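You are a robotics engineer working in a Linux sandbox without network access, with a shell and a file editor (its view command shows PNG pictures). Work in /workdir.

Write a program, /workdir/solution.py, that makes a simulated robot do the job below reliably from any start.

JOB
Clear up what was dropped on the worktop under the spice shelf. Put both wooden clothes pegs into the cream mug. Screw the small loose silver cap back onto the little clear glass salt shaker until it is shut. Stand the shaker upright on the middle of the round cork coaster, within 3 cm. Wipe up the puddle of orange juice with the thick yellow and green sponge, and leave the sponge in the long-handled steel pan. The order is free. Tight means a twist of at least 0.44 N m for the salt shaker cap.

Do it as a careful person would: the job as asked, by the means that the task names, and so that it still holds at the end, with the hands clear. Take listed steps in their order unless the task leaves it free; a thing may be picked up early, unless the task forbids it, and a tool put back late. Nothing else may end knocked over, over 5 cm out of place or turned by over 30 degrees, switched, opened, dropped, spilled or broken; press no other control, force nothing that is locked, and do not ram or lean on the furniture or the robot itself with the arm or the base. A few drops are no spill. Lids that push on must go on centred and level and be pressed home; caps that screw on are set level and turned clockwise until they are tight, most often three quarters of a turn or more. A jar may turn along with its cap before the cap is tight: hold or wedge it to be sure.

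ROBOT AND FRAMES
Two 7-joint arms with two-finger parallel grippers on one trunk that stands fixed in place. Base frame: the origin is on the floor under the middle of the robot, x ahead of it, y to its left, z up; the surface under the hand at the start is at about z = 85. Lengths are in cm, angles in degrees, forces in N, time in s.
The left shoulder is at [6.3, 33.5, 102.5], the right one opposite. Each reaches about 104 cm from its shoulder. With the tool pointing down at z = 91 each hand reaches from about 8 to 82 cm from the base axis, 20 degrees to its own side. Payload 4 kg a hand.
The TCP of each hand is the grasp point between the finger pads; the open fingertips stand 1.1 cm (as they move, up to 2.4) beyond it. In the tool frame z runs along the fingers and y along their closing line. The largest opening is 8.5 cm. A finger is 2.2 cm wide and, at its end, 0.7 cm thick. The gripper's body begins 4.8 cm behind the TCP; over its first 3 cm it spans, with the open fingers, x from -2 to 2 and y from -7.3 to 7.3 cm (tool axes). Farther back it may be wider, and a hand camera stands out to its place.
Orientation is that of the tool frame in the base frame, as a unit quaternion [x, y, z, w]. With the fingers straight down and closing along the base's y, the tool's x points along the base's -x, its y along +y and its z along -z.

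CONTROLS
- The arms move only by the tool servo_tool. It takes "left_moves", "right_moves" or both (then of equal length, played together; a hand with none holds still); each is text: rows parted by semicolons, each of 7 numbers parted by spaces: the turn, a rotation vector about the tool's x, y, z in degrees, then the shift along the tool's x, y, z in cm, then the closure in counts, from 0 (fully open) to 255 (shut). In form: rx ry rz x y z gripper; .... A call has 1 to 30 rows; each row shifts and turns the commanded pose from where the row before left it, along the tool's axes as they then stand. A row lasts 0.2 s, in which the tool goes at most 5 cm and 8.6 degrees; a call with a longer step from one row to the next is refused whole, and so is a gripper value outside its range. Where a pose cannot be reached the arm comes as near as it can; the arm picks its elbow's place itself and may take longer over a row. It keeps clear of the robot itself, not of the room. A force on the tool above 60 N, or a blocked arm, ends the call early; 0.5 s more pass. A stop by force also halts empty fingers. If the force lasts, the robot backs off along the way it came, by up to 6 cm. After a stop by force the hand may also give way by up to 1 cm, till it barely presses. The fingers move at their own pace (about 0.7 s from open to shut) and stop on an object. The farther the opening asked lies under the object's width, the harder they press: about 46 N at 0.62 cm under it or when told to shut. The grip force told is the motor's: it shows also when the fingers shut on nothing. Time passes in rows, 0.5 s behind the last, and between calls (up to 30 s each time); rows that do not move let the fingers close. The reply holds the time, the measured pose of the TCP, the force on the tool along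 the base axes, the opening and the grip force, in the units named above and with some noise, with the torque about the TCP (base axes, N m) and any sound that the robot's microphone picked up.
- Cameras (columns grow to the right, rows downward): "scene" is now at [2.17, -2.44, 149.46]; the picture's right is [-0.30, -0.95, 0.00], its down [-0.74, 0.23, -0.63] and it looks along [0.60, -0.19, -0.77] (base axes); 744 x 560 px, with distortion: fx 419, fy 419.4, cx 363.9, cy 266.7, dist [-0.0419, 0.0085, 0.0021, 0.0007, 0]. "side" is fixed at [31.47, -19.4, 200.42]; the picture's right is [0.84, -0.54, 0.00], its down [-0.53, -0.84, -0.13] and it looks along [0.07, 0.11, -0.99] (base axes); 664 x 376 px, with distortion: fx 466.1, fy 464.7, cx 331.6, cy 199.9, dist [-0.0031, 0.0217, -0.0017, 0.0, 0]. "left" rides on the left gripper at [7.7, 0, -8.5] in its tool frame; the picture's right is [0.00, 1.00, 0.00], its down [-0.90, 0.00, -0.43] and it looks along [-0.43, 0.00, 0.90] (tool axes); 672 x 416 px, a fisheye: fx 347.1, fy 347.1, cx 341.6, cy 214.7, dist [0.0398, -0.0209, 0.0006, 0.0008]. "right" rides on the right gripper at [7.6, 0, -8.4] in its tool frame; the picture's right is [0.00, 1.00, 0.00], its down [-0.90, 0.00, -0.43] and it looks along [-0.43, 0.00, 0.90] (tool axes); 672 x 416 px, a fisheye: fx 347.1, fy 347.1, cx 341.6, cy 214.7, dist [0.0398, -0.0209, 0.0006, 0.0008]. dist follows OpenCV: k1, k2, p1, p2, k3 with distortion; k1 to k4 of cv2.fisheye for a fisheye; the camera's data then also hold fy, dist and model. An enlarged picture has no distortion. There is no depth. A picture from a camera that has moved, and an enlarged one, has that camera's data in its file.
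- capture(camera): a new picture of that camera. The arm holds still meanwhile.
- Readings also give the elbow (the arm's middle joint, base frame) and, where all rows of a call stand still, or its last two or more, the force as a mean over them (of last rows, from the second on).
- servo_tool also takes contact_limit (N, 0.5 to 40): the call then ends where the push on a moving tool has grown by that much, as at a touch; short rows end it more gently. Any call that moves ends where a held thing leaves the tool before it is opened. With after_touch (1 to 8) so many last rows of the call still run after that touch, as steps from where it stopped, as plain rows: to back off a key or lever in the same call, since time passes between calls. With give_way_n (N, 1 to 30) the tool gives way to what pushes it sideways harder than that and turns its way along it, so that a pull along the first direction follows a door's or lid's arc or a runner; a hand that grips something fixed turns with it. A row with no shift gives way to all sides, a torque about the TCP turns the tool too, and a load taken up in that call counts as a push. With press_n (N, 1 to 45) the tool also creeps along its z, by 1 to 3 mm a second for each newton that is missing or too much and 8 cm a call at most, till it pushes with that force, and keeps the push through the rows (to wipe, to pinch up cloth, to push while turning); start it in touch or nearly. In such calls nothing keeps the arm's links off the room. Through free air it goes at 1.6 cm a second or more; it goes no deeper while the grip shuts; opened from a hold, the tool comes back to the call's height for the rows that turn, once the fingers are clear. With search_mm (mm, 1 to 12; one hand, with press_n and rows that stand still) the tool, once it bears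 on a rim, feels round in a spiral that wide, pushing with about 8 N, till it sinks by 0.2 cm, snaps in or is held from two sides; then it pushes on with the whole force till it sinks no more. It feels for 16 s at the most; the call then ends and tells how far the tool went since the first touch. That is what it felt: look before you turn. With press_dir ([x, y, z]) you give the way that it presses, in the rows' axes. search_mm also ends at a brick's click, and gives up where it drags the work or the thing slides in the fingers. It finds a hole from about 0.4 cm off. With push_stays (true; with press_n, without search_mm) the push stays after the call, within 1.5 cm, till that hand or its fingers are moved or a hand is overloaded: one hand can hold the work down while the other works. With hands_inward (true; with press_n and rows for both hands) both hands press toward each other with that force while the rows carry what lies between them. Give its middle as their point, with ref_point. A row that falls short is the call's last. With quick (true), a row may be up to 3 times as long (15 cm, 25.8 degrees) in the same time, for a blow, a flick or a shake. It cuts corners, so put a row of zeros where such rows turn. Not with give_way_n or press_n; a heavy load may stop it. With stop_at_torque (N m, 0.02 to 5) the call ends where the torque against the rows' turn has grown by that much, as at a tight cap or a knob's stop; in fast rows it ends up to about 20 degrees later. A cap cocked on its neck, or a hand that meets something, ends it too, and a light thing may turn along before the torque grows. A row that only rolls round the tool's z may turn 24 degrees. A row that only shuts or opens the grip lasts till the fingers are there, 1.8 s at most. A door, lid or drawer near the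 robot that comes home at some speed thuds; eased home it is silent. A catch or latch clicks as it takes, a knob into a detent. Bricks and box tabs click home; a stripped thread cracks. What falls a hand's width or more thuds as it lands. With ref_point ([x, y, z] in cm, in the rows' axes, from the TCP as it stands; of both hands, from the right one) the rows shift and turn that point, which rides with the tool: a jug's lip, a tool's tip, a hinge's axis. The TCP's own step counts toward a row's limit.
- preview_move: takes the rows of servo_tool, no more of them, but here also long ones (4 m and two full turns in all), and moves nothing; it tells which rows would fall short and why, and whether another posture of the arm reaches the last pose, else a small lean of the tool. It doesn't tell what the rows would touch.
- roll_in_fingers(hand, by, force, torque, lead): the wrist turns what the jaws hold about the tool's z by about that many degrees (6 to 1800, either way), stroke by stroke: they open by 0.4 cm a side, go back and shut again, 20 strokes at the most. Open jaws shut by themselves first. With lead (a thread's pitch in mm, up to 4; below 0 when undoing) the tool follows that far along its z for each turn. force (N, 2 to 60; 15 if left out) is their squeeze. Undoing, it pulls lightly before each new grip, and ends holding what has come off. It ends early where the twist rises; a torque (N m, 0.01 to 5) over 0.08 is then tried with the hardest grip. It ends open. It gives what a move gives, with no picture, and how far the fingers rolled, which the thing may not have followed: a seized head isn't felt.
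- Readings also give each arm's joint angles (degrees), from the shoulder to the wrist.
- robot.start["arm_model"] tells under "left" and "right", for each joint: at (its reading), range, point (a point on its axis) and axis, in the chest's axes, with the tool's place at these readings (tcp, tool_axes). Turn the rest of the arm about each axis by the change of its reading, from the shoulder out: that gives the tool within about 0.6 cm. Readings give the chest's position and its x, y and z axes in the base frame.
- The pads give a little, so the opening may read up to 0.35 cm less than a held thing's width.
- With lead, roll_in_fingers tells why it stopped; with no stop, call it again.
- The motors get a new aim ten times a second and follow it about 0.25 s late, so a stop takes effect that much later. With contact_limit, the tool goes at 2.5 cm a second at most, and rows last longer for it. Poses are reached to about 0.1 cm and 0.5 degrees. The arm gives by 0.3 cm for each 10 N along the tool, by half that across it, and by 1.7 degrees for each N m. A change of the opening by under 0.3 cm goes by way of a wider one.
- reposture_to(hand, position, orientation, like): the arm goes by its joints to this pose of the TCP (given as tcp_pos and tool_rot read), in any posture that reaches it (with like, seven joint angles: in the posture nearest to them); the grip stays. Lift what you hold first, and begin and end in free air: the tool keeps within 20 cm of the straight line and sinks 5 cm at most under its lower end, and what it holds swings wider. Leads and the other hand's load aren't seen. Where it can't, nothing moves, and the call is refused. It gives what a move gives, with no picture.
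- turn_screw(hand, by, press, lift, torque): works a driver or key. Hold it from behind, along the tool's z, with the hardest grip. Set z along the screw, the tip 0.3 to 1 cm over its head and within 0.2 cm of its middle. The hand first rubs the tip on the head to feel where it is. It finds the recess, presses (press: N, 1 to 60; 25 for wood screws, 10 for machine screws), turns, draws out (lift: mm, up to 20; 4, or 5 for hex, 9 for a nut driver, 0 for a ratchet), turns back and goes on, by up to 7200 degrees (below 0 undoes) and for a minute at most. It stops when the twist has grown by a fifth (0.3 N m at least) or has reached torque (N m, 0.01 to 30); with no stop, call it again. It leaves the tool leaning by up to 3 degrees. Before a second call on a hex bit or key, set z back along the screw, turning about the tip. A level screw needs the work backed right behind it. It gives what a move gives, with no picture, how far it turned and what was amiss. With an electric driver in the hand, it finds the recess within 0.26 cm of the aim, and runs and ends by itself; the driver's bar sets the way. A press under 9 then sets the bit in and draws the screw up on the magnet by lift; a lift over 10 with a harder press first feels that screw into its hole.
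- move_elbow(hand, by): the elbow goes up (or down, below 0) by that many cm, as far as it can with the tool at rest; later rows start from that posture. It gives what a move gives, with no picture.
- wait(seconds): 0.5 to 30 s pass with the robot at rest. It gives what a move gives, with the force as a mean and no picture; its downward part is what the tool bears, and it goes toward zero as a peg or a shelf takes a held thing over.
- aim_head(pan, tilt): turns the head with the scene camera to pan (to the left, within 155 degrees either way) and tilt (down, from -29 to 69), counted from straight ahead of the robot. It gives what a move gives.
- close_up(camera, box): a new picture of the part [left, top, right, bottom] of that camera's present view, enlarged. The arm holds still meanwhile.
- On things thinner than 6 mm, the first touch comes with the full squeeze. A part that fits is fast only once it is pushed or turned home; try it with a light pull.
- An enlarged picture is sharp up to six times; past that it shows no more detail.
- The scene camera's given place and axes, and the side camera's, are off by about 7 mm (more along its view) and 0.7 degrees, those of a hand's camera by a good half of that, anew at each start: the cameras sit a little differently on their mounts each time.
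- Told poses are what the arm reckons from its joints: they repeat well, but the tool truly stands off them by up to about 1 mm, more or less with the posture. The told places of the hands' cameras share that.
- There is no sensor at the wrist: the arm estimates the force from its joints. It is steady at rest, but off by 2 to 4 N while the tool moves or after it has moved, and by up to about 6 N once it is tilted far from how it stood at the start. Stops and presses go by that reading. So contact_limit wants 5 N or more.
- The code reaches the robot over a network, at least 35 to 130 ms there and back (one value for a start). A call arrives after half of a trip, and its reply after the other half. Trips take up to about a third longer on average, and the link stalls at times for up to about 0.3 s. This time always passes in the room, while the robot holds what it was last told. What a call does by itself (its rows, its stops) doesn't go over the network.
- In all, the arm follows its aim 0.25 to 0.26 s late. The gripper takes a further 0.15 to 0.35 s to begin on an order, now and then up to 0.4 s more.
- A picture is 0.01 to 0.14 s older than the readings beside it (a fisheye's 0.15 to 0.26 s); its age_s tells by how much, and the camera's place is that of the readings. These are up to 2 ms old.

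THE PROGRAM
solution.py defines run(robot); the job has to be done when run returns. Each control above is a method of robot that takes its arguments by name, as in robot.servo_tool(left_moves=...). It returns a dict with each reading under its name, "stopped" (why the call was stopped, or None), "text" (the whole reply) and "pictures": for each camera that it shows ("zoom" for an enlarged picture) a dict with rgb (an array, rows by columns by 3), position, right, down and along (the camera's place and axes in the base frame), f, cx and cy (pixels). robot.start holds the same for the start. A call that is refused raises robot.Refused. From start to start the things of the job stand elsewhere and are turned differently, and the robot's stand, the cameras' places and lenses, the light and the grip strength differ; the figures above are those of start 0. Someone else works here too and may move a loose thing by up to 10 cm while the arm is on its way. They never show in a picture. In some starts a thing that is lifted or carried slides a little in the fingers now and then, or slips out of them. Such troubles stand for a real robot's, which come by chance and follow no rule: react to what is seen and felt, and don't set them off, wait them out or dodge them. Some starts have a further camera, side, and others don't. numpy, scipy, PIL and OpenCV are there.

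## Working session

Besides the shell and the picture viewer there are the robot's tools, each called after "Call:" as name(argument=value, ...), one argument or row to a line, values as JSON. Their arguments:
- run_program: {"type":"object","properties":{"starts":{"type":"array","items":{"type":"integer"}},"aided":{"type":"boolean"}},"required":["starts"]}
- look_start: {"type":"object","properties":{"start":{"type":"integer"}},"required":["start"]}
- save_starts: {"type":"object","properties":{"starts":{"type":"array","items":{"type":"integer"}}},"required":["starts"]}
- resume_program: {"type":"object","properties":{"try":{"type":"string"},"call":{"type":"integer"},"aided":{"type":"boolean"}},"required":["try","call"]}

Start 0 reads:
t: 0.0
left_tcp_pos: [36.49, 9.09, 113.98]
left_tool_rot: [0.0, 1.0, 0.0, 0.0]
left_contact_force: [0.0, 0.0, 0.0]
left_wrist_torque: [0.0, 0.0, 0.0]
left_opening: 8.53
left_gripper_force: 0.1
left_joint angles: [31.6, 10.3, -8.0, 78.0, 1.4, 91.8, 140.6]
left_elbow: [12.6, 29.63, 143.92]
right_tcp_pos: [43.29, -32.87, 113.95]
right_tool_rot: [0.001, 1.0, 0.0, 0.0]
right_contact_force: [0.0, 0.0, 0.0]
right_wrist_torque: [0.0, 0.0, 0.0]
right_opening: 8.53
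right_gripper_force: 0.0
right_joint angles: [-52.4, 25.2, -83.1, 79.1, 25.2, 96.9, 153.2]
right_elbow: [15.7, -47.41, 140.81]
chest position: [0.01, -0.0, 102.48]
chest axes: [[1.0, -0.0002, 0.0], [0.0002, 1.0, 0.0], [0.0, 0.0, 1.0]]
head pan, tilt: [-17.4, 50.8]
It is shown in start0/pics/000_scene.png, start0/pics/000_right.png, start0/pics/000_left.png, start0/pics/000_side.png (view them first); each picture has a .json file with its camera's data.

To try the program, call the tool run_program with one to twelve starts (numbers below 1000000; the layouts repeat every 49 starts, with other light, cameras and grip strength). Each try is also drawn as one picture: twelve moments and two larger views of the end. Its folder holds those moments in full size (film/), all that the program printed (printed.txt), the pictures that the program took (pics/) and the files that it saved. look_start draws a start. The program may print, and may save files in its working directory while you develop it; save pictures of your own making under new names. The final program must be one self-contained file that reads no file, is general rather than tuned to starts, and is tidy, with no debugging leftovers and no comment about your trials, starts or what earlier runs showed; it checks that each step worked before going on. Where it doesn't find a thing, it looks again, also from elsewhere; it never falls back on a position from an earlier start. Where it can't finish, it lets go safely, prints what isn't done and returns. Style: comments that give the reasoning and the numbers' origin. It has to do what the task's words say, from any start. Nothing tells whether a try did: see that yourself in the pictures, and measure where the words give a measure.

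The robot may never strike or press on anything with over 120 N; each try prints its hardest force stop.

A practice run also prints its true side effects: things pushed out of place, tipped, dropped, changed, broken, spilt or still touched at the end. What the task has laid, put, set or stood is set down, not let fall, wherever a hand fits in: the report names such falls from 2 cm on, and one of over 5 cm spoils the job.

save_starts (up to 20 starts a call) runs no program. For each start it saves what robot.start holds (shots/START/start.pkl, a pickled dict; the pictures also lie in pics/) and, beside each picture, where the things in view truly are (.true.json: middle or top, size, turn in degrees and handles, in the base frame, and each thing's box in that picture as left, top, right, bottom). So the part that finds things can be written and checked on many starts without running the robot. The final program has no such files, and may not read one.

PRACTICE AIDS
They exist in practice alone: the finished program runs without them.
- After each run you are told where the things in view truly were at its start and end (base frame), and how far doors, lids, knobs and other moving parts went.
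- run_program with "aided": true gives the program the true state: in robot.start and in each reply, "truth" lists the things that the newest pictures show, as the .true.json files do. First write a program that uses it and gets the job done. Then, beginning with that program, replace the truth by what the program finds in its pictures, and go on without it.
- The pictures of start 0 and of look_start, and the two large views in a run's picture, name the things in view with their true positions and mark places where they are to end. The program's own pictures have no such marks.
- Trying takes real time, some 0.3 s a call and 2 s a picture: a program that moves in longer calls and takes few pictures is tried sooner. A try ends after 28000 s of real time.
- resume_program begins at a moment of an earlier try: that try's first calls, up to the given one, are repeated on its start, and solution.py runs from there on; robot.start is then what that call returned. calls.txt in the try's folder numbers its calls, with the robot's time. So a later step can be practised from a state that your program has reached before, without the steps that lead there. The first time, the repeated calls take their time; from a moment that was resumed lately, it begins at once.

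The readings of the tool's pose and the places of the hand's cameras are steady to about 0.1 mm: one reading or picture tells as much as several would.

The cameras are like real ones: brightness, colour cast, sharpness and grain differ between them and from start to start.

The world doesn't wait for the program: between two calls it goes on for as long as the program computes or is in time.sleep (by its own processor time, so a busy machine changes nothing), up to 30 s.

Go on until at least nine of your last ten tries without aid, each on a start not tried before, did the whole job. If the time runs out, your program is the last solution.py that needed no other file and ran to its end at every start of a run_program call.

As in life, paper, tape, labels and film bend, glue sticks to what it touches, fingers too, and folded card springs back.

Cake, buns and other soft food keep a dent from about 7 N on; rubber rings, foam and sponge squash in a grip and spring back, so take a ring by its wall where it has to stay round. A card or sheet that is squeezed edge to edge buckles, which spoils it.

```bash
cd /workdir; ls -laR . | head -60; nproc; free -g; python3 -c "import cv2, scipy, numpy; print(cv2.__version__, scipy.__version__, numpy.__version__)"; pip list 2>/dev/null
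```

```text
.:
total 16
drwxr-xr-x  4 agent agent 4096 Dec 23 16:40 .
drwxr-xr-x 22 root  root  4096 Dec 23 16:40 ..
drwxr-xr-x  2 agent agent 4096 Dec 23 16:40 pics
drwxr-xr-x  3 agent agent 4096 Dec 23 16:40 start0

./pics:
total 8
drwxr-xr-x 2 agent agent 4096 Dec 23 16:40 .
drwxr-xr-x 4 agent agent 4096 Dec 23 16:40 ..

./start0:
total 12
drwxr-xr-x 3 agent agent 4096 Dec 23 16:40 .
drwxr-xr-x 4 agent agent 4096 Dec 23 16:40 ..
drwxr-xr-x 2 agent agent 4096 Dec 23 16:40 pics

./start0/pics:
total 1800
drwxr-xr-x 2 agent agent   4096 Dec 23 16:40 .
drwxr-xr-x 3 agent agent   4096 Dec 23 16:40 ..
-rw-r--r-- 1 agent agent    269 Jan  1  1970 000_left.json
-rw-r--r-- 1 agent agent 433858 Jan  1  1970 000_left.png
-rw-r--r-- 1 agent agent    270 Jan  1  1970 000_right.json
-rw-r--r-- 1 agent agent 446973 Jan  1  1970 000_right.png
-rw-r--r-- 1 agent agent    273 Jan  1  1970 000_scene.json
-rw-r--r-- 1 agent agent 540589 Jan  1  1970 000_scene.png
-rw-r--r-- 1 agent agent    272 Jan  1  1970 000_side.json
-rw-r--r-- 1 agent agent 391991 Jan  1  1970 000_side.png
2
               total        used        free      shared  buff/cache   available
Mem:               3           0           3           0           0           3
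Swap:              0           0           0
4.12.0 1.16.1 2.3.5
```

View /workdir/start0/pics/000_scene.png

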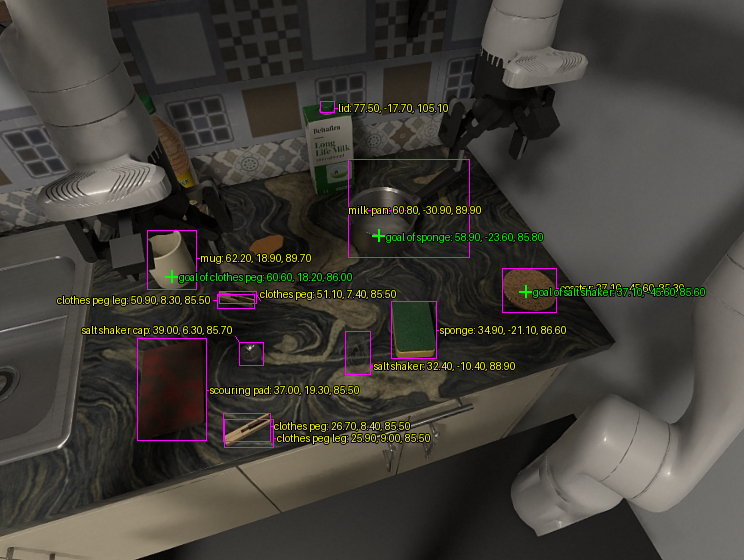

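View /workdir/start0/pics/000_right.png

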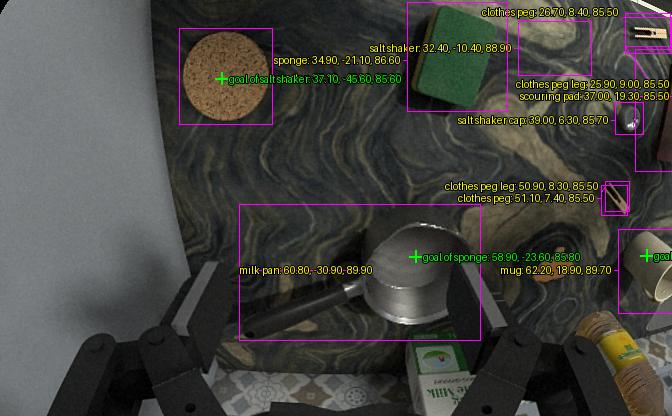

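View /workdir/start0/pics/000_left.png

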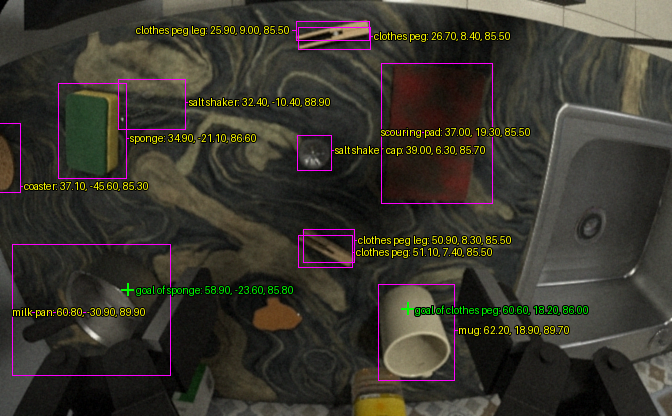

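View /workdir/start0/pics/000_side.png

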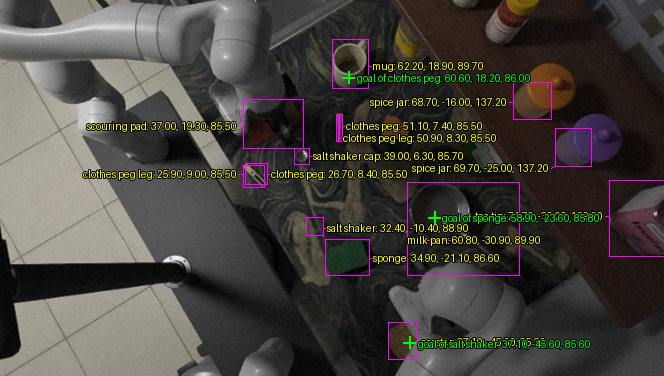

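Call:
save_starts(
  starts=[0,1,2,3,4,5,6,7,8,9,10,11,12,13,14,15,16,17,18,19],
)

```text
shots/0: start.pkl, pics/000_scene.true.json, pics/000_right.true.json, pics/000_left.true.json, pics/000_side.true.json
shots/1: start.pkl, pics/000_scene.true.json, pics/000_right.true.json, pics/000_left.true.json, pics/000_side.true.json
shots/2: start.pkl, pics/000_scene.true.json, pics/000_right.true.json, pics/000_left.true.json, pics/000_side.true.json
shots/3: start.pkl, pics/000_scene.true.json, pics/000_right.true.json, pics/000_left.true.json, pics/000_side.true.json
shots/4: start.pkl, pics/000_scene.true.json, pics/000_right.true.json, pics/000_left.true.json, pics/000_side.true.json
shots/5: start.pkl, pics/000_scene.true.json, pics/000_right.true.json, pics/000_left.true.json, pics/000_side.true.json
shots/6: start.pkl, pics/000_scene.true.json, pics/000_right.true.json, pics/000_left.true.json, pics/000_side.true.json
shots/7: start.pkl, pics/000_scene.true.json, pics/000_right.true.json, pics/000_left.true.json, pics/000_side.true.json
shots/8: start.pkl, pics/000_scene.true.json, pics/000_right.true.json, pics/000_left.true.json, pics/000_side.true.json
shots/9: start.pkl, pics/000_scene.true.json, pics/000_right.true.json, pics/000_left.true.json, pics/000_side.true.json
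shots/10: start.pkl, pics/000_scene.true.json, pics/000_right.true.json, pics/000_left.true.json, pics/000_side.true.json
shots/11: start.pkl, pics/000_scene.true.json, pics/000_right.true.json, pics/000_left.true.json, pics/000_side.true.json
shots/12: start.pkl, pics/000_scene.true.json, pics/000_right.true.json, pics/000_left.true.json, pics/000_side.true.json
shots/13: start.pkl, pics/000_scene.true.json, pics/000_right.true.json, pics/000_left.true.json, pics/000_side.true.json
shots/14: start.pkl, pics/000_scene.true.json, pics/000_right.true.json, pics/000_left.true.json, pics/000_side.true.json
shots/15: start.pkl, pics/000_scene.true.json, pics/000_right.true.json, pics/000_left.true.json, pics/000_side.true.json
shots/16: start.pkl, pics/000_scene.true.json, pics/000_right.true.json, pics/000_left.true.json, pics/000_side.true.json
shots/17: start.pkl, pics/000_scene.true.json, pics/000_right.true.json, pics/000_left.true.json, pics/000_side.true.json
shots/18: start.pkl, pics/000_scene.true.json, pics/000_right.true.json, pics/000_left.true.json, pics/000_side.true.json
shots/19: start.pkl, pics/000_scene.true.json, pics/000_right.true.json, pics/000_left.true.json, pics/000_side.true.json
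```

```bash
cd /workdir; cat start0/pics/*.json; ls -R shots | head -40
```

```text
{"position": [28.82, 9.12, 122.43], "right": [-0.0016, 1.0, -0.0015], "down": [0.9026, 0.002, 0.4306], "along": [0.4306, -0.0006, -0.9026], "f": 347.1, "cx": 341.6, "cy": 214.7, "fy": 347.1, "dist": [0.0398, -0.0209, 0.0006, 0.0008], "model": "fisheye", "age_s": 0.227}{"position": [35.61, -32.91, 122.36], "right": [-0.0009, 1.0, -0.0002], "down": [0.9023, 0.0009, 0.4311], "along": [0.4311, 0.0002, -0.9023], "f": 347.1, "cx": 341.6, "cy": 214.7, "fy": 347.1, "dist": [0.0398, -0.0209, 0.0006, 0.0008], "model": "fisheye", "age_s": 0.21}{"position": [2.17, -2.44, 149.46], "right": [-0.2998, -0.954, 0.0], "down": [-0.7392, 0.2323, -0.6321], "along": [0.6031, -0.1895, -0.7749], "f": 419.0, "cx": 363.9, "cy": 266.7, "fy": 419.4, "dist": [-0.0419, 0.0085, 0.0021, 0.0007, 0], "model": "radial", "age_s": 0.122}{"position": [31.47, -19.4, 200.42], "right": [0.8444, -0.5357, 0.0], "down": [-0.5308, -0.8367, -0.1348], "along": [0.0722, 0.1138, -0.9909], "f": 466.1, "cx": 331.6, "cy": 199.9, "fy": 464.7, "dist": [-0.0031, 0.0217, -0.0017, 0.0, 0], "model": "radial", "age_s": 0.123}shots:
0
1
10
11
12
13
14
15
16
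17
18
19
2
3
4
5
6
7
8
9

shots/0:
pics
start.pkl

shots/0/pics:
000_left.json
000_left.png
000_left.true.json
000_right.json
000_right.png
000_right.true.json
000_scene.json
000_scene.png
000_scene.true.json
000_side.json
000_side.png
000_side.true.json
```

```bash
cd /workdir; cat shots/0/pics/000_scene.true.json; echo; cat shots/0/pics/000_side.true.json; echo; python3 -c "
import pickle
s=pickle.load(open('shots/0/start.pkl','rb'))
for k,v in s.items():
    if k=='pictures':
        for c,p in v.items(): print(c,{a:(b if a!='rgb' else b.shape) for a,b in p.items()})
    else: print(k,':',v)
"
```

```text
{"time_s": 0.0, "things": [{"name": "clothes peg", "centre": [26.7, 8.4, 85.5], "size": [7.2, 0.9, 1.0], "yaw": 103.0, "tilt": 0, "foot_top_z": [85.0, 86.0], "box": [223, 413, 270, 441]}, {"name": "mug", "centre": [62.2, 18.9, 89.7], "size": [11.6, 7.8, 9.5], "yaw": 23.0, "tilt": 0, "foot_top_z": [85.0, 94.5], "handles": [[67.2, 21.0, 90.5]], "box": [147, 230, 196, 289]}, {"name": "clothes peg", "centre": [51.1, 7.4, 85.5], "size": [7.2, 0.9, 1.0], "yaw": 57.0, "tilt": 0, "foot_top_z": [85.0, 86.0], "box": [219, 291, 256, 303]}, {"name": "salt shaker", "centre": [32.4, -10.4, 88.9], "size": [4.2, 4.2, 7.8], "yaw": 42.0, "tilt": 0, "foot_top_z": [85.0, 92.8], "box": [345, 331, 370, 374]}, {"name": "coaster", "top": [37.1, -45.6, 85.6], "size": [8.0, 8.0], "yaw": -62.0}, {"name": "sponge", "centre": [34.9, -21.1, 86.6], "corners": [[40.0, -19.3, 85.3], [31.3, -17.1, 86.7], [29.8, -22.9, 85.3], [38.5, -25.1, 85.3]], "top_z": 88.2, "box": [391, 301, 436, 358]}, {"name": "milk pan", "centre": [60.8, -30.9, 89.9], "size": [28.8, 14.5, 9.8], "yaw": -73.0, "tilt": 0, "foot_top_z": [85.0, 94.8], "handles": [[63.6, -38.9, 92.6]], "box": [348, 159, 469, 257]}, {"name": "salt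 shaker cap", "centre": [39.0, 6.3, 85.7], "size": [3.6, 3.6, 1.3], "yaw": -90.0, "tilt": 0, "foot_top_z": [85.0, 86.3], "box": [239, 342, 263, 365]}, {"name": "scouring pad", "centre": [37.0, 19.3, 85.5], "size": [15.0, 10.0, 0.9], "yaw": -2.0, "tilt": 0, "foot_top_z": [85.0, 85.9], "box": [137, 338, 206, 440]}, {"name": "clothes peg leg", "centre": [25.9, 9.0, 85.5], "moves": "turns", "axis": [0.0, 0.0, 1.0], "pivot": [26.4, 8.7, 85.5], "now": -0.0, "shut_open": [0.0, 11.0], "box": [224, 419, 273, 447]}, {"name": "clothes peg leg", "centre": [50.9, 8.3, 85.5], "moves": "turns", "axis": [0.0, 0.0, 1.0], "pivot": [51.1, 7.7, 85.5], "now": -0.0, "shut_open": [0.0, 11.0], "box": [217, 294, 254, 308]}, {"name": "coaster", "centre": [37.1, -45.6, 85.3], "size": [10.0, 10.0, 0.6], "yaw": -62.0, "tilt": 0, "foot_top_z": [85.0, 85.6], "box": [502, 268, 556, 312]}, {"name": "spice jar", "centre": [69.7, -25.0, 137.2], "size": [5.7, 5.7, 6.4], "yaw": -50.0, "tilt": 0, "foot_top_z": [134.0, 140.4]}, {"name": "spice jar", "centre": [68.7, -16.0, 137.2], "size": [5.7, 5.7, 6.4], "yaw": -90.0, "tilt": 0, "foot_top_z": [134.0, 140.4]}, {"name": "tea tin", "centre": [71.7, -39.0, 139.6], "size": [7.4, 7.4, 11.3], "yaw": -82.0, "tilt": 0, "foot_top_z": [134.0, 145.3]}, {"name": "lid", "centre": [77.5, -17.7, 105.1], "size": [2.7, 2.7, 1.1], "yaw": -90.0, "tilt": 0, "foot_top_z": [104.5, 105.6], "box": [320, 101, 334, 112]}]}
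{"time_s": 0.0, "things": [{"name": "clothes peg", "centre": [26.7, 8.4, 85.5], "size": [7.2, 0.9, 1.0], "yaw": 103.0, "tilt": 0, "foot_top_z": [85.0, 86.0], "box": [245, 163, 267, 184]}, {"name": "mug", "centre": [62.2, 18.9, 89.7], "size": [11.6, 7.8, 9.5], "yaw": 23.0, "tilt": 0, "foot_top_z": [85.0, 94.5], "handles": [[67.2, 21.0, 90.5]], "box": [332, 39, 368, 88]}, {"name": "clothes peg", "centre": [51.1, 7.4, 85.5], "size": [7.2, 0.9, 1.0], "yaw": 57.0, "tilt": 0, "foot_top_z": [85.0, 86.0], "box": [338, 114, 342, 141]}, {"name": "salt shaker", "centre": [32.4, -10.4, 88.9], "size": [4.2, 4.2, 7.8], "yaw": 42.0, "tilt": 0, "foot_top_z": [85.0, 92.8], "box": [306, 217, 323, 235]}, {"name": "coaster", "top": [37.1, -45.6, 85.6], "size": [8.0, 8.0], "yaw": -62.0}, {"name": "sponge", "centre": [34.9, -21.1, 86.6], "corners": [[40.0, -19.3, 85.3], [31.3, -17.1, 86.7], [29.8, -22.9, 85.3], [38.5, -25.1, 85.3]], "top_z": 88.2, "box": [325, 239, 369, 275]}, {"name": "milk pan", "centre": [60.8, -30.9, 89.9], "size": [28.8, 14.5, 9.8], "yaw": -73.0, "tilt": 0, "foot_top_z": [85.0, 94.8], "handles": [[63.6, -38.9, 92.6]], "box": [407, 182, 519, 275]}, {"name": "salt shaker cap", "centre": [39.0, 6.3, 85.7], "size": [3.6, 3.6, 1.3], "yaw": -90.0, "tilt": 0, "foot_top_z": [85.0, 86.3], "box": [294, 148, 309, 164]}, {"name": "scouring pad", "centre": [37.0, 19.3, 85.5], "size": [15.0, 10.0, 0.9], "yaw": -2.0, "tilt": 0, "foot_top_z": [85.0, 85.9], "box": [243, 99, 303, 148]}, {"name": "clothes peg leg", "centre": [25.9, 9.0, 85.5], "moves": "turns", "axis": [0.0, 0.0, 1.0], "pivot": [26.4, 8.7, 85.5], "now": -0.0, "shut_open": [0.0, 11.0], "box": [243, 165, 264, 187]}, {"name": "clothes peg leg", "centre": [50.9, 8.3, 85.5], "moves": "turns", "axis": [0.0, 0.0, 1.0], "pivot": [51.1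, 7.7, 85.5], "now": -0.0, "shut_open": [0.0, 11.0], "box": [336, 114, 339, 141]}, {"name": "coaster", "centre": [37.1, -45.6, 85.3], "size": [10.0, 10.0, 0.6], "yaw": -62.0, "tilt": 0, "foot_top_z": [85.0, 85.6], "box": [388, 322, 417, 359]}, {"name": "spice jar", "centre": [69.7, -25.0, 137.2], "size": [5.7, 5.7, 6.4], "yaw": -50.0, "tilt": 0, "foot_top_z": [134.0, 140.4], "box": [555, 128, 591, 166]}, {"name": "spice jar", "centre": [68.7, -16.0, 137.2], "size": [5.7, 5.7, 6.4], "yaw": -90.0, "tilt": 0, "foot_top_z": [134.0, 140.4], "box": [513, 82, 551, 119]}, {"name": "tea tin", "centre": [71.7, -39.0, 139.6], "size": [7.4, 7.4, 11.3], "yaw": -82.0, "tilt": 0, "foot_top_z": [134.0, 145.3], "box": [609, 180, 687, 256]}, {"name": "lid", "centre": [77.5, -17.7, 105.1], "size": [2.7, 2.7, 1.1], "yaw": -90.0, "tilt": 0, "foot_top_z": [104.5, 105.6]}]}
stopped : None
text : t: 0.0
left_tcp_pos: [36.49, 9.09, 113.98]
left_tool_rot: [0.0, 1.0, 0.0, 0.0]
left_contact_force: [0.0, 0.0, 0.0]
left_wrist_torque: [0.0, 0.0, 0.0]
left_opening: 8.53
left_gripper_force: 0.1
left_joint angles: [31.6, 10.3, -8.0, 78.0, 1.4, 91.8, 140.6]
left_elbow: [12.6, 29.63, 143.92]
right_tcp_pos: [43.29, -32.87, 113.95]
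right_tool_rot: [0.001, 1.0, 0.0, 0.0]
right_contact_force: [0.0, 0.0, 0.0]
right_wrist_torque: [0.0, 0.0, 0.0]
right_opening: 8.53
right_gripper_force: 0.0
right_joint angles: [-52.4, 25.2, -83.1, 79.1, 25.2, 96.9, 153.2]
right_elbow: [15.7, -47.41, 140.81]
chest position: [0.01, -0.0, 102.48]
chest axes: [[1.0, -0.0002, 0.0], [0.0002, 1.0, 0.0], [0.0, 0.0, 1.0]]
head pan, tilt: [-17.4, 50.8]
t : 0.0
left_tcp_pos : [36.49, 9.09, 113.98]
left_tool_rot : [0.0, 1.0, 0.0, 0.0]
left_contact_force : [0.0, 0.0, 0.0]
left_wrist_torque : [0.0, 0.0, 0.0]
left_opening : 8.53
left_gripper_force : 0.1
left_joint angles : [31.6, 10.3, -8.0, 78.0, 1.4, 91.8, 140.6]
left_elbow : [12.6, 29.63, 143.92]
right_tcp_pos : [43.29, -32.87, 113.95]
right_tool_rot : [0.001, 1.0, 0.0, 0.0]
right_contact_force : [0.0, 0.0, 0.0]
right_wrist_torque : [0.0, 0.0, 0.0]
right_opening : 8.53
right_gripper_force : 0.0
right_joint angles : [-52.4, 25.2, -83.1, 79.1, 25.2, 96.9, 153.2]
right_elbow : [15.7, -47.41, 140.81]
chest position : [0.01, -0.0, 102.48]
chest axes : [[1.0, -0.0002, 0.0], [0.0002, 1.0, 0.0], [0.0, 0.0, 1.0]]
head pan, tilt : [-17.4, 50.8]
scene {'position': array([  2.17,  -2.44, 149.46]), 'right': array([-0.2998, -0.954 ,  0.    ]), 'down': array([-0.7392,  0.2323, -0.6321]), 'along': array([ 0.6031, -0.1895, -0.7749]), 'f': 419.0, 'cx': 363.9, 'cy': 266.7, 'fy': 419.4, 'dist': array([-0.0419,  0.0085,  0.0021,  0.0007,  0.    ]), 'model': 'radial', 'age_s': 0.122, 'rgb': (560, 744, 3)}
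right {'position': array([ 35.61, -32.91, 122.36]), 'right': array([-9.e-04,  1.e+00, -2.e-04]), 'down': array([9.023e-01, 9.000e-04, 4.311e-01]), 'along': array([ 4.311e-01,  2.000e-04, -9.023e-01]), 'f': 347.1, 'cx': 341.6, 'cy': 214.7, 'fy': 347.1, 'dist': array([ 0.0398, -0.0209,  0.0006,  0.0008]), 'model': 'fisheye', 'age_s': 0.21, 'rgb': (416, 672, 3)}
left {'position': array([ 28.82,   9.12, 122.43]), 'right': array([-0.0016,  1.    , -0.0015]), 'down': array([0.9026, 0.002 , 0.4306]), 'along': array([ 4.306e-01, -6.000e-04, -9.026e-01]), 'f': 347.1, 'cx': 341.6, 'cy': 214.7, 'fy': 347.1, 'dist': array([ 0.0398, -0.0209,  0.0006,  0.0008]), 'model': 'fisheye', 'age_s': 0.227, 'rgb': (416, 672, 3)}
side {'position': array([ 31.47, -19.4 , 200.42]), 'right': array([ 0.8444, -0.5357,  0.    ]), 'down': array([-0.5308, -0.8367, -0.1348]), 'along': array([ 0.0722,  0.1138, -0.9909]), 'f': 466.1, 'cx': 331.6, 'cy': 199.9, 'fy': 464.7, 'dist': array([-0.0031,  0.0217, -0.0017,  0.    ,  0.    ]), 'model': 'radial', 'age_s': 0.123, 'rgb': (376, 664, 3)}
arm_model : {'left': {'at': [31.56, 10.29, -7.99, 77.98, 1.4, 91.79, 140.61], 'range': [[-175.0, 175.0], [-126.0, 126.0], [-175.0, 175.0], [2.0, 145.0], [-175.0, 175.0], [-117.0, 117.0], [-175.0, 175.0]], 'point': [[6.0, 33.0, -12.84], [6.28, 33.46, 0.0], [9.82, 32.03, 20.7], [12.62, 29.57, 41.41], [28.31, 15.86, 42.09], [36.49, 9.13, 42.43], [36.48, 9.11, 25.69]], 'axis': [[0.0, 0.0, -1.0], [0.5234, 0.8521, 0.0], [0.1523, -0.0935, 0.9839], [0.6349, 0.7722, -0.0248], [0.7726, -0.6342, 0.0319], [0.6345, 0.7729, -0.0004], [0.0002, -0.0008, -1.0]], 'slides': [False, False, False, False, False, False, False], 'tcp': [36.48, 9.1, 11.48], 'tool_axes': [[-1.0, -0.0001, -0.0002], [-0.0001, 1.0, -0.0008], [0.0002, -0.0008, -1.0]]},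 'right': {'at': [-52.43, 25.23, -83.14, 79.09, 25.23, 96.91, 153.23], 'range': [[-175.0, 175.0], [-126.0, 126.0], [-175.0, 175.0], [2.0, 145.0], [-175.0, 175.0], [-117.0, 117.0], [-175.0, 175.0]], 'point': [[6.0, -33.0, -12.84], [5.57, -33.33, 0.0], [10.54, -40.83, 19.03], [15.72, -47.43, 38.33], [33.91, -37.63, 41.13], [43.29, -32.88, 42.41], [43.29, -32.86, 25.66]], 'axis': [[0.0, 0.0, 1.0], [0.7926, 0.6097, 0.0], [-0.2599, 0.3379, -0.9046], [-0.453, 0.7847, 0.4233], [-0.8866, -0.4464, -0.1212], [-0.4498, 0.8932, 0.0001], [-0.0007, -0.0004, 1.0]], 'slides': [False, False, False, False, False, False, False], 'tcp': [43.3, -32.85, 11.46], 'tool_axes': [[-1.0, 0.0007, -0.0007], [0.0007, 1.0, 0.0004], [0.0007, 0.0004, -1.0]]}}
```

Call:
save_starts(
  starts=[20,21,22,23,24,25,26,27,28,29],
)

```text
shots/20: start.pkl, pics/000_scene.true.json, pics/000_right.true.json, pics/000_left.true.json, pics/000_side.true.json
shots/21: start.pkl, pics/000_scene.true.json, pics/000_right.true.json, pics/000_left.true.json, pics/000_side.true.json
shots/22: start.pkl, pics/000_scene.true.json, pics/000_right.true.json, pics/000_left.true.json, pics/000_side.true.json
shots/23: start.pkl, pics/000_scene.true.json, pics/000_right.true.json, pics/000_left.true.json, pics/000_side.true.json
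shots/24: start.pkl, pics/000_scene.true.json, pics/000_right.true.json, pics/000_left.true.json, pics/000_side.true.json
shots/25: start.pkl, pics/000_scene.true.json, pics/000_right.true.json, pics/000_left.true.json, pics/000_side.true.json
shots/26: start.pkl, pics/000_scene.true.json, pics/000_right.true.json, pics/000_left.true.json, pics/000_side.true.json
shots/27: start.pkl, pics/000_scene.true.json, pics/000_right.true.json, pics/000_left.true.json, pics/000_side.true.json
shots/28: start.pkl, pics/000_scene.true.json, pics/000_right.true.json, pics/000_left.true.json, pics/000_side.true.json
shots/29: start.pkl, pics/000_scene.true.json, pics/000_right.true.json, pics/000_left.true.json, pics/000_side.true.json
```

```bash
cd /workdir; mkdir -p tmp; cat > tmp/mont.py <<'E'
import pickle,cv2,numpy as np,sys
ims=[]
for i in range(30):
    s=pickle.load(open(f'shots/{i}/start.pkl','rb'))
    im=s['pictures']['scene']['rgb'][:,:,::-1].copy()
    print(i,{c:(p['rgb'].shape[:2],p['f']) for c,p in s['pictures'].items()},s['left_tcp_pos'],s['right_tcp_pos'],s['head pan, tilt'],s['chest position'])
    im=cv2.resize(im,(660,496))
    cv2.putText(im,str(i),(5,30),0,1,(0,255,255),2)
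    ims.append(im)
for k in range(5):
    a=ims[k*6:k*6+6]
    cv2.imwrite(f'tmp/m{k}.png',np.vstack([np.hstack(a[:3]),np.hstack(a[3:])]))
E
python3 tmp/mont.py
```

```text
0 {'scene': ((560, 744), 419.0), 'right': ((416, 672), 347.1), 'left': ((416, 672), 347.1), 'side': ((376, 664), 466.1)} [36.49, 9.09, 113.98] [43.29, -32.87, 113.95] [-17.4, 50.8] [0.01, -0.0, 102.48]
1 {'scene': ((560, 744), 354.1), 'right': ((416, 672), 347.1), 'left': ((416, 672), 347.1), 'side': ((376, 664), 438.6)} [44.04, 13.34, 113.95] [38.5, -25.08, 113.95] [-12.7, 48.3] [-0.01, -0.01, 102.48]
2 {'scene': ((560, 744), 337.1), 'right': ((416, 672), 347.1), 'left': ((416, 672), 347.1), 'side': ((376, 664), 444.6)} [35.16, 13.33, 121.01] [33.06, -17.9, 121.41] [-9.5, 49.5] [0.0, -0.0, 102.49]
3 {'scene': ((560, 744), 350.3), 'right': ((416, 672), 347.1), 'left': ((416, 672), 347.1), 'side': ((376, 664), 436.8)} [36.17, 10.28, 113.93] [33.24, -17.64, 120.8] [-3.6, 49.0] [-0.01, 0.0, 102.46]
4 {'scene': ((560, 744), 350.4), 'right': ((416, 672), 347.1), 'left': ((416, 672), 347.1), 'side': ((376, 664), 529.0)} [34.06, 16.05, 116.77] [33.86, -16.4, 122.28] [-3.5, 47.4] [0.01, -0.0, 102.49]
5 {'scene': ((560, 744), 405.9), 'right': ((416, 672), 347.1), 'left': ((416, 672), 347.1), 'side': ((376, 664), 384.8)} [37.17, 5.85, 116.81] [29.82, -22.95, 123.65] [-19.3, 54.3] [0.01, 0.03, 102.47]
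6 {'scene': ((560, 744), 355.2), 'right': ((416, 672), 347.1), 'left': ((416, 672), 347.1), 'side': ((376, 664), 435.0)} [43.89, 13.63, 113.96] [37.19, -27.03, 119.73] [-12.3, 45.7] [-0.02, -0.0, 102.48]
7 {'scene': ((560, 744), 335.3), 'right': ((416, 672), 347.1), 'left': ((416, 672), 347.1), 'side': ((376, 664), 443.5)} [42.81, 16.76, 113.98] [41.3, -20.22, 116.25] [-9.0, 48.8] [-0.01, 0.01, 102.51]
8 {'scene': ((560, 744), 353.0), 'right': ((416, 672), 347.1), 'left': ((416, 672), 347.1), 'side': ((376, 664), 396.6)} [41.37, 20.14, 113.95] [42.25, -18.17, 113.92] [-2.8, 55.2] [0.01, -0.01, 102.48]
9 {'scene': ((560, 744), 367.5), 'right': ((416, 672), 347.1), 'left': ((416, 672), 347.1), 'side': ((376, 664), 500.0)} [36.91, 7.32, 116.43] [39.43, -23.55, 117.11] [-7.1, 58.8] [-0.01, -0.03, 102.48]
10 {'scene': ((560, 744), 367.2), 'right': ((416, 672), 347.1), 'left': ((416, 672), 347.1), 'side': ((376, 664), 379.2)} [46.02, 0.55, 113.98] [32.27, -32.83, 121.59] [-22.6, 48.8] [0.01, 0.0, 102.49]
11 {'scene': ((560, 744), 326.6), 'right': ((416, 672), 347.1), 'left': ((416, 672), 347.1), 'side': ((376, 664), 517.7)} [35.65, 11.87, 116.41] [40.58, -21.61, 113.94] [-14.2, 51.2] [-0.0, 0.01, 102.48]
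12 {'scene': ((560, 744), 406.2), 'right': ((416, 672), 347.1), 'left': ((416, 672), 347.1), 'side': ((376, 664), 529.0)} [37.63, 48.02, 113.97] [36.59, -27.83, 116.47] [-25.1, 51.1] [-0.0, -0.01, 102.48]
13 {'scene': ((560, 744), 364.0), 'right': ((416, 672), 347.1), 'left': ((416, 672), 347.1), 'side': ((376, 664), 393.6)} [36.55, 8.91, 113.93] [31.61, -20.53, 121.62] [-7.6, 52.7] [0.0, 0.0, 102.49]
14 {'scene': ((560, 744), 394.1), 'right': ((416, 672), 347.1), 'left': ((416, 672), 347.1), 'side': ((376, 664), 484.1)} [36.87, 7.42, 113.97] [35.72, -28.94, 121.24] [-15.5, 50.1] [-0.01, 0.01, 102.49]
15 {'scene': ((560, 744), 407.6), 'right': ((416, 672), 347.1), 'left': ((416, 672), 347.1), 'side': ((376, 664), 459.2)} [43.35, 15.2, 113.91] [41.91, -18.93, 114.02] [-4.5, 46.8] [0.01, -0.01, 102.49]
16 {'scene': ((560, 744), 411.5), 'right': ((416, 672), 347.1), 'left': ((416, 672), 347.1), 'side': ((376, 664), 471.2)} [36.9, 7.0, 116.25] [39.62, -23.37, 118.19] [-9.2, 44.9] [0.0, -0.0, 102.46]
17 {'scene': ((560, 744), 323.7), 'right': ((416, 672), 347.1), 'left': ((416, 672), 347.1), 'side': ((376, 664), 471.1)} [43.36, 15.26, 113.96] [34.14, -15.9, 119.94] [-4.1, 53.5] [-0.0, -0.01, 102.48]
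18 {'scene': ((560, 744), 417.9), 'right': ((416, 672), 347.1), 'left': ((416, 672), 347.1), 'side': ((376, 664), 407.0)} [45.91, 2.0, 113.97] [35.04, -29.81, 120.16] [-19.9, 51.4] [0.01, -0.0, 102.5]
19 {'scene': ((560, 744), 372.7), 'right': ((416, 672), 347.1), 'left': ((416, 672), 347.1), 'side': ((376, 664), 419.3)} [36.37, 9.56, 113.95] [39.44, -23.64, 117.39] [-10.7, 44.5] [-0.0, 0.01, 102.49]
20 {'scene': ((560, 744), 397.6), 'right': ((416, 672), 347.1), 'left': ((416, 672), 347.1), 'side': ((376, 664), 336.8)} [41.47, 19.83, 113.94] [44.0, -13.26, 113.94] [-8.1, 56.9] [-0.0, -0.0, 102.48]
21 {'scene': ((560, 744), 354.3), 'right': ((416, 672), 347.1), 'left': ((416, 672), 347.1), 'side': ((376, 664), 529.0)} [44.16, 12.84, 113.91] [38.73, -24.93, 113.96] [-20.0, 49.8] [0.01, -0.0, 102.49]
22 {'scene': ((560, 744), 357.1), 'right': ((416, 672), 347.1), 'left': ((416, 672), 347.1), 'side': ((376, 664), 529.0)} [37.6, -2.09, 114.03] [33.27, -42.97, 122.17] [-24.4, 46.4] [-0.01, 0.01, 102.48]
23 {'scene': ((560, 744), 368.0), 'right': ((416, 672), 347.1), 'left': ((416, 672), 347.1), 'side': ((376, 664), 324.4)} [36.56, 8.92, 119.17] [28.21, -24.8, 124.45] [-22.4, 52.1] [-0.01, -0.01, 102.48]
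24 {'scene': ((560, 744), 340.6), 'right': ((416, 672), 347.1), 'left': ((416, 672), 347.1), 'side': ((376, 664), 529.0)} [36.43, 9.52, 119.47] [40.86, -20.95, 113.96] [-10.5, 52.8] [-0.01, 0.01, 102.47]
25 {'scene': ((560, 744), 338.3), 'right': ((416, 672), 347.1), 'left': ((416, 672), 347.1), 'side': ((376, 664), 510.3)} [36.96, 6.97, 116.66] [37.02, -27.25, 116.7] [-4.0, 46.2] [0.01, 0.0, 102.47]
26 {'scene': ((560, 744), 402.7), 'right': ((416, 672), 347.1), 'left': ((416, 672), 347.1), 'side': ((376, 664), 510.4)} [36.04, 10.74, 117.23] [40.23, -22.11, 116.08] [-11.3, 49.5] [0.0, -0.01, 102.49]
27 {'scene': ((560, 744), 337.4), 'right': ((416, 672), 347.1), 'left': ((416, 672), 347.1), 'side': ((376, 664), 414.9)} [34.81, 14.36, 122.13] [35.4, -12.72, 117.72] [-12.5, 51.9] [0.0, 0.01, 102.49]
28 {'scene': ((560, 744), 328.4), 'right': ((416, 672), 347.1), 'left': ((416, 672), 347.1), 'side': ((376, 664), 399.8)} [34.91, 13.91, 121.05] [41.99, -18.62, 113.89] [-17.5, 54.5] [-0.01, -0.01, 102.47]
29 {'scene': ((560, 744), 304.1), 'right': ((416, 672), 347.1), 'left': ((416, 672), 347.1), 'side': ((376, 664), 398.7)} [43.5, 14.83, 113.93] [37.81, -26.21, 117.5] [-9.0, 58.3] [-0.02, -0.0, 102.48]
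```

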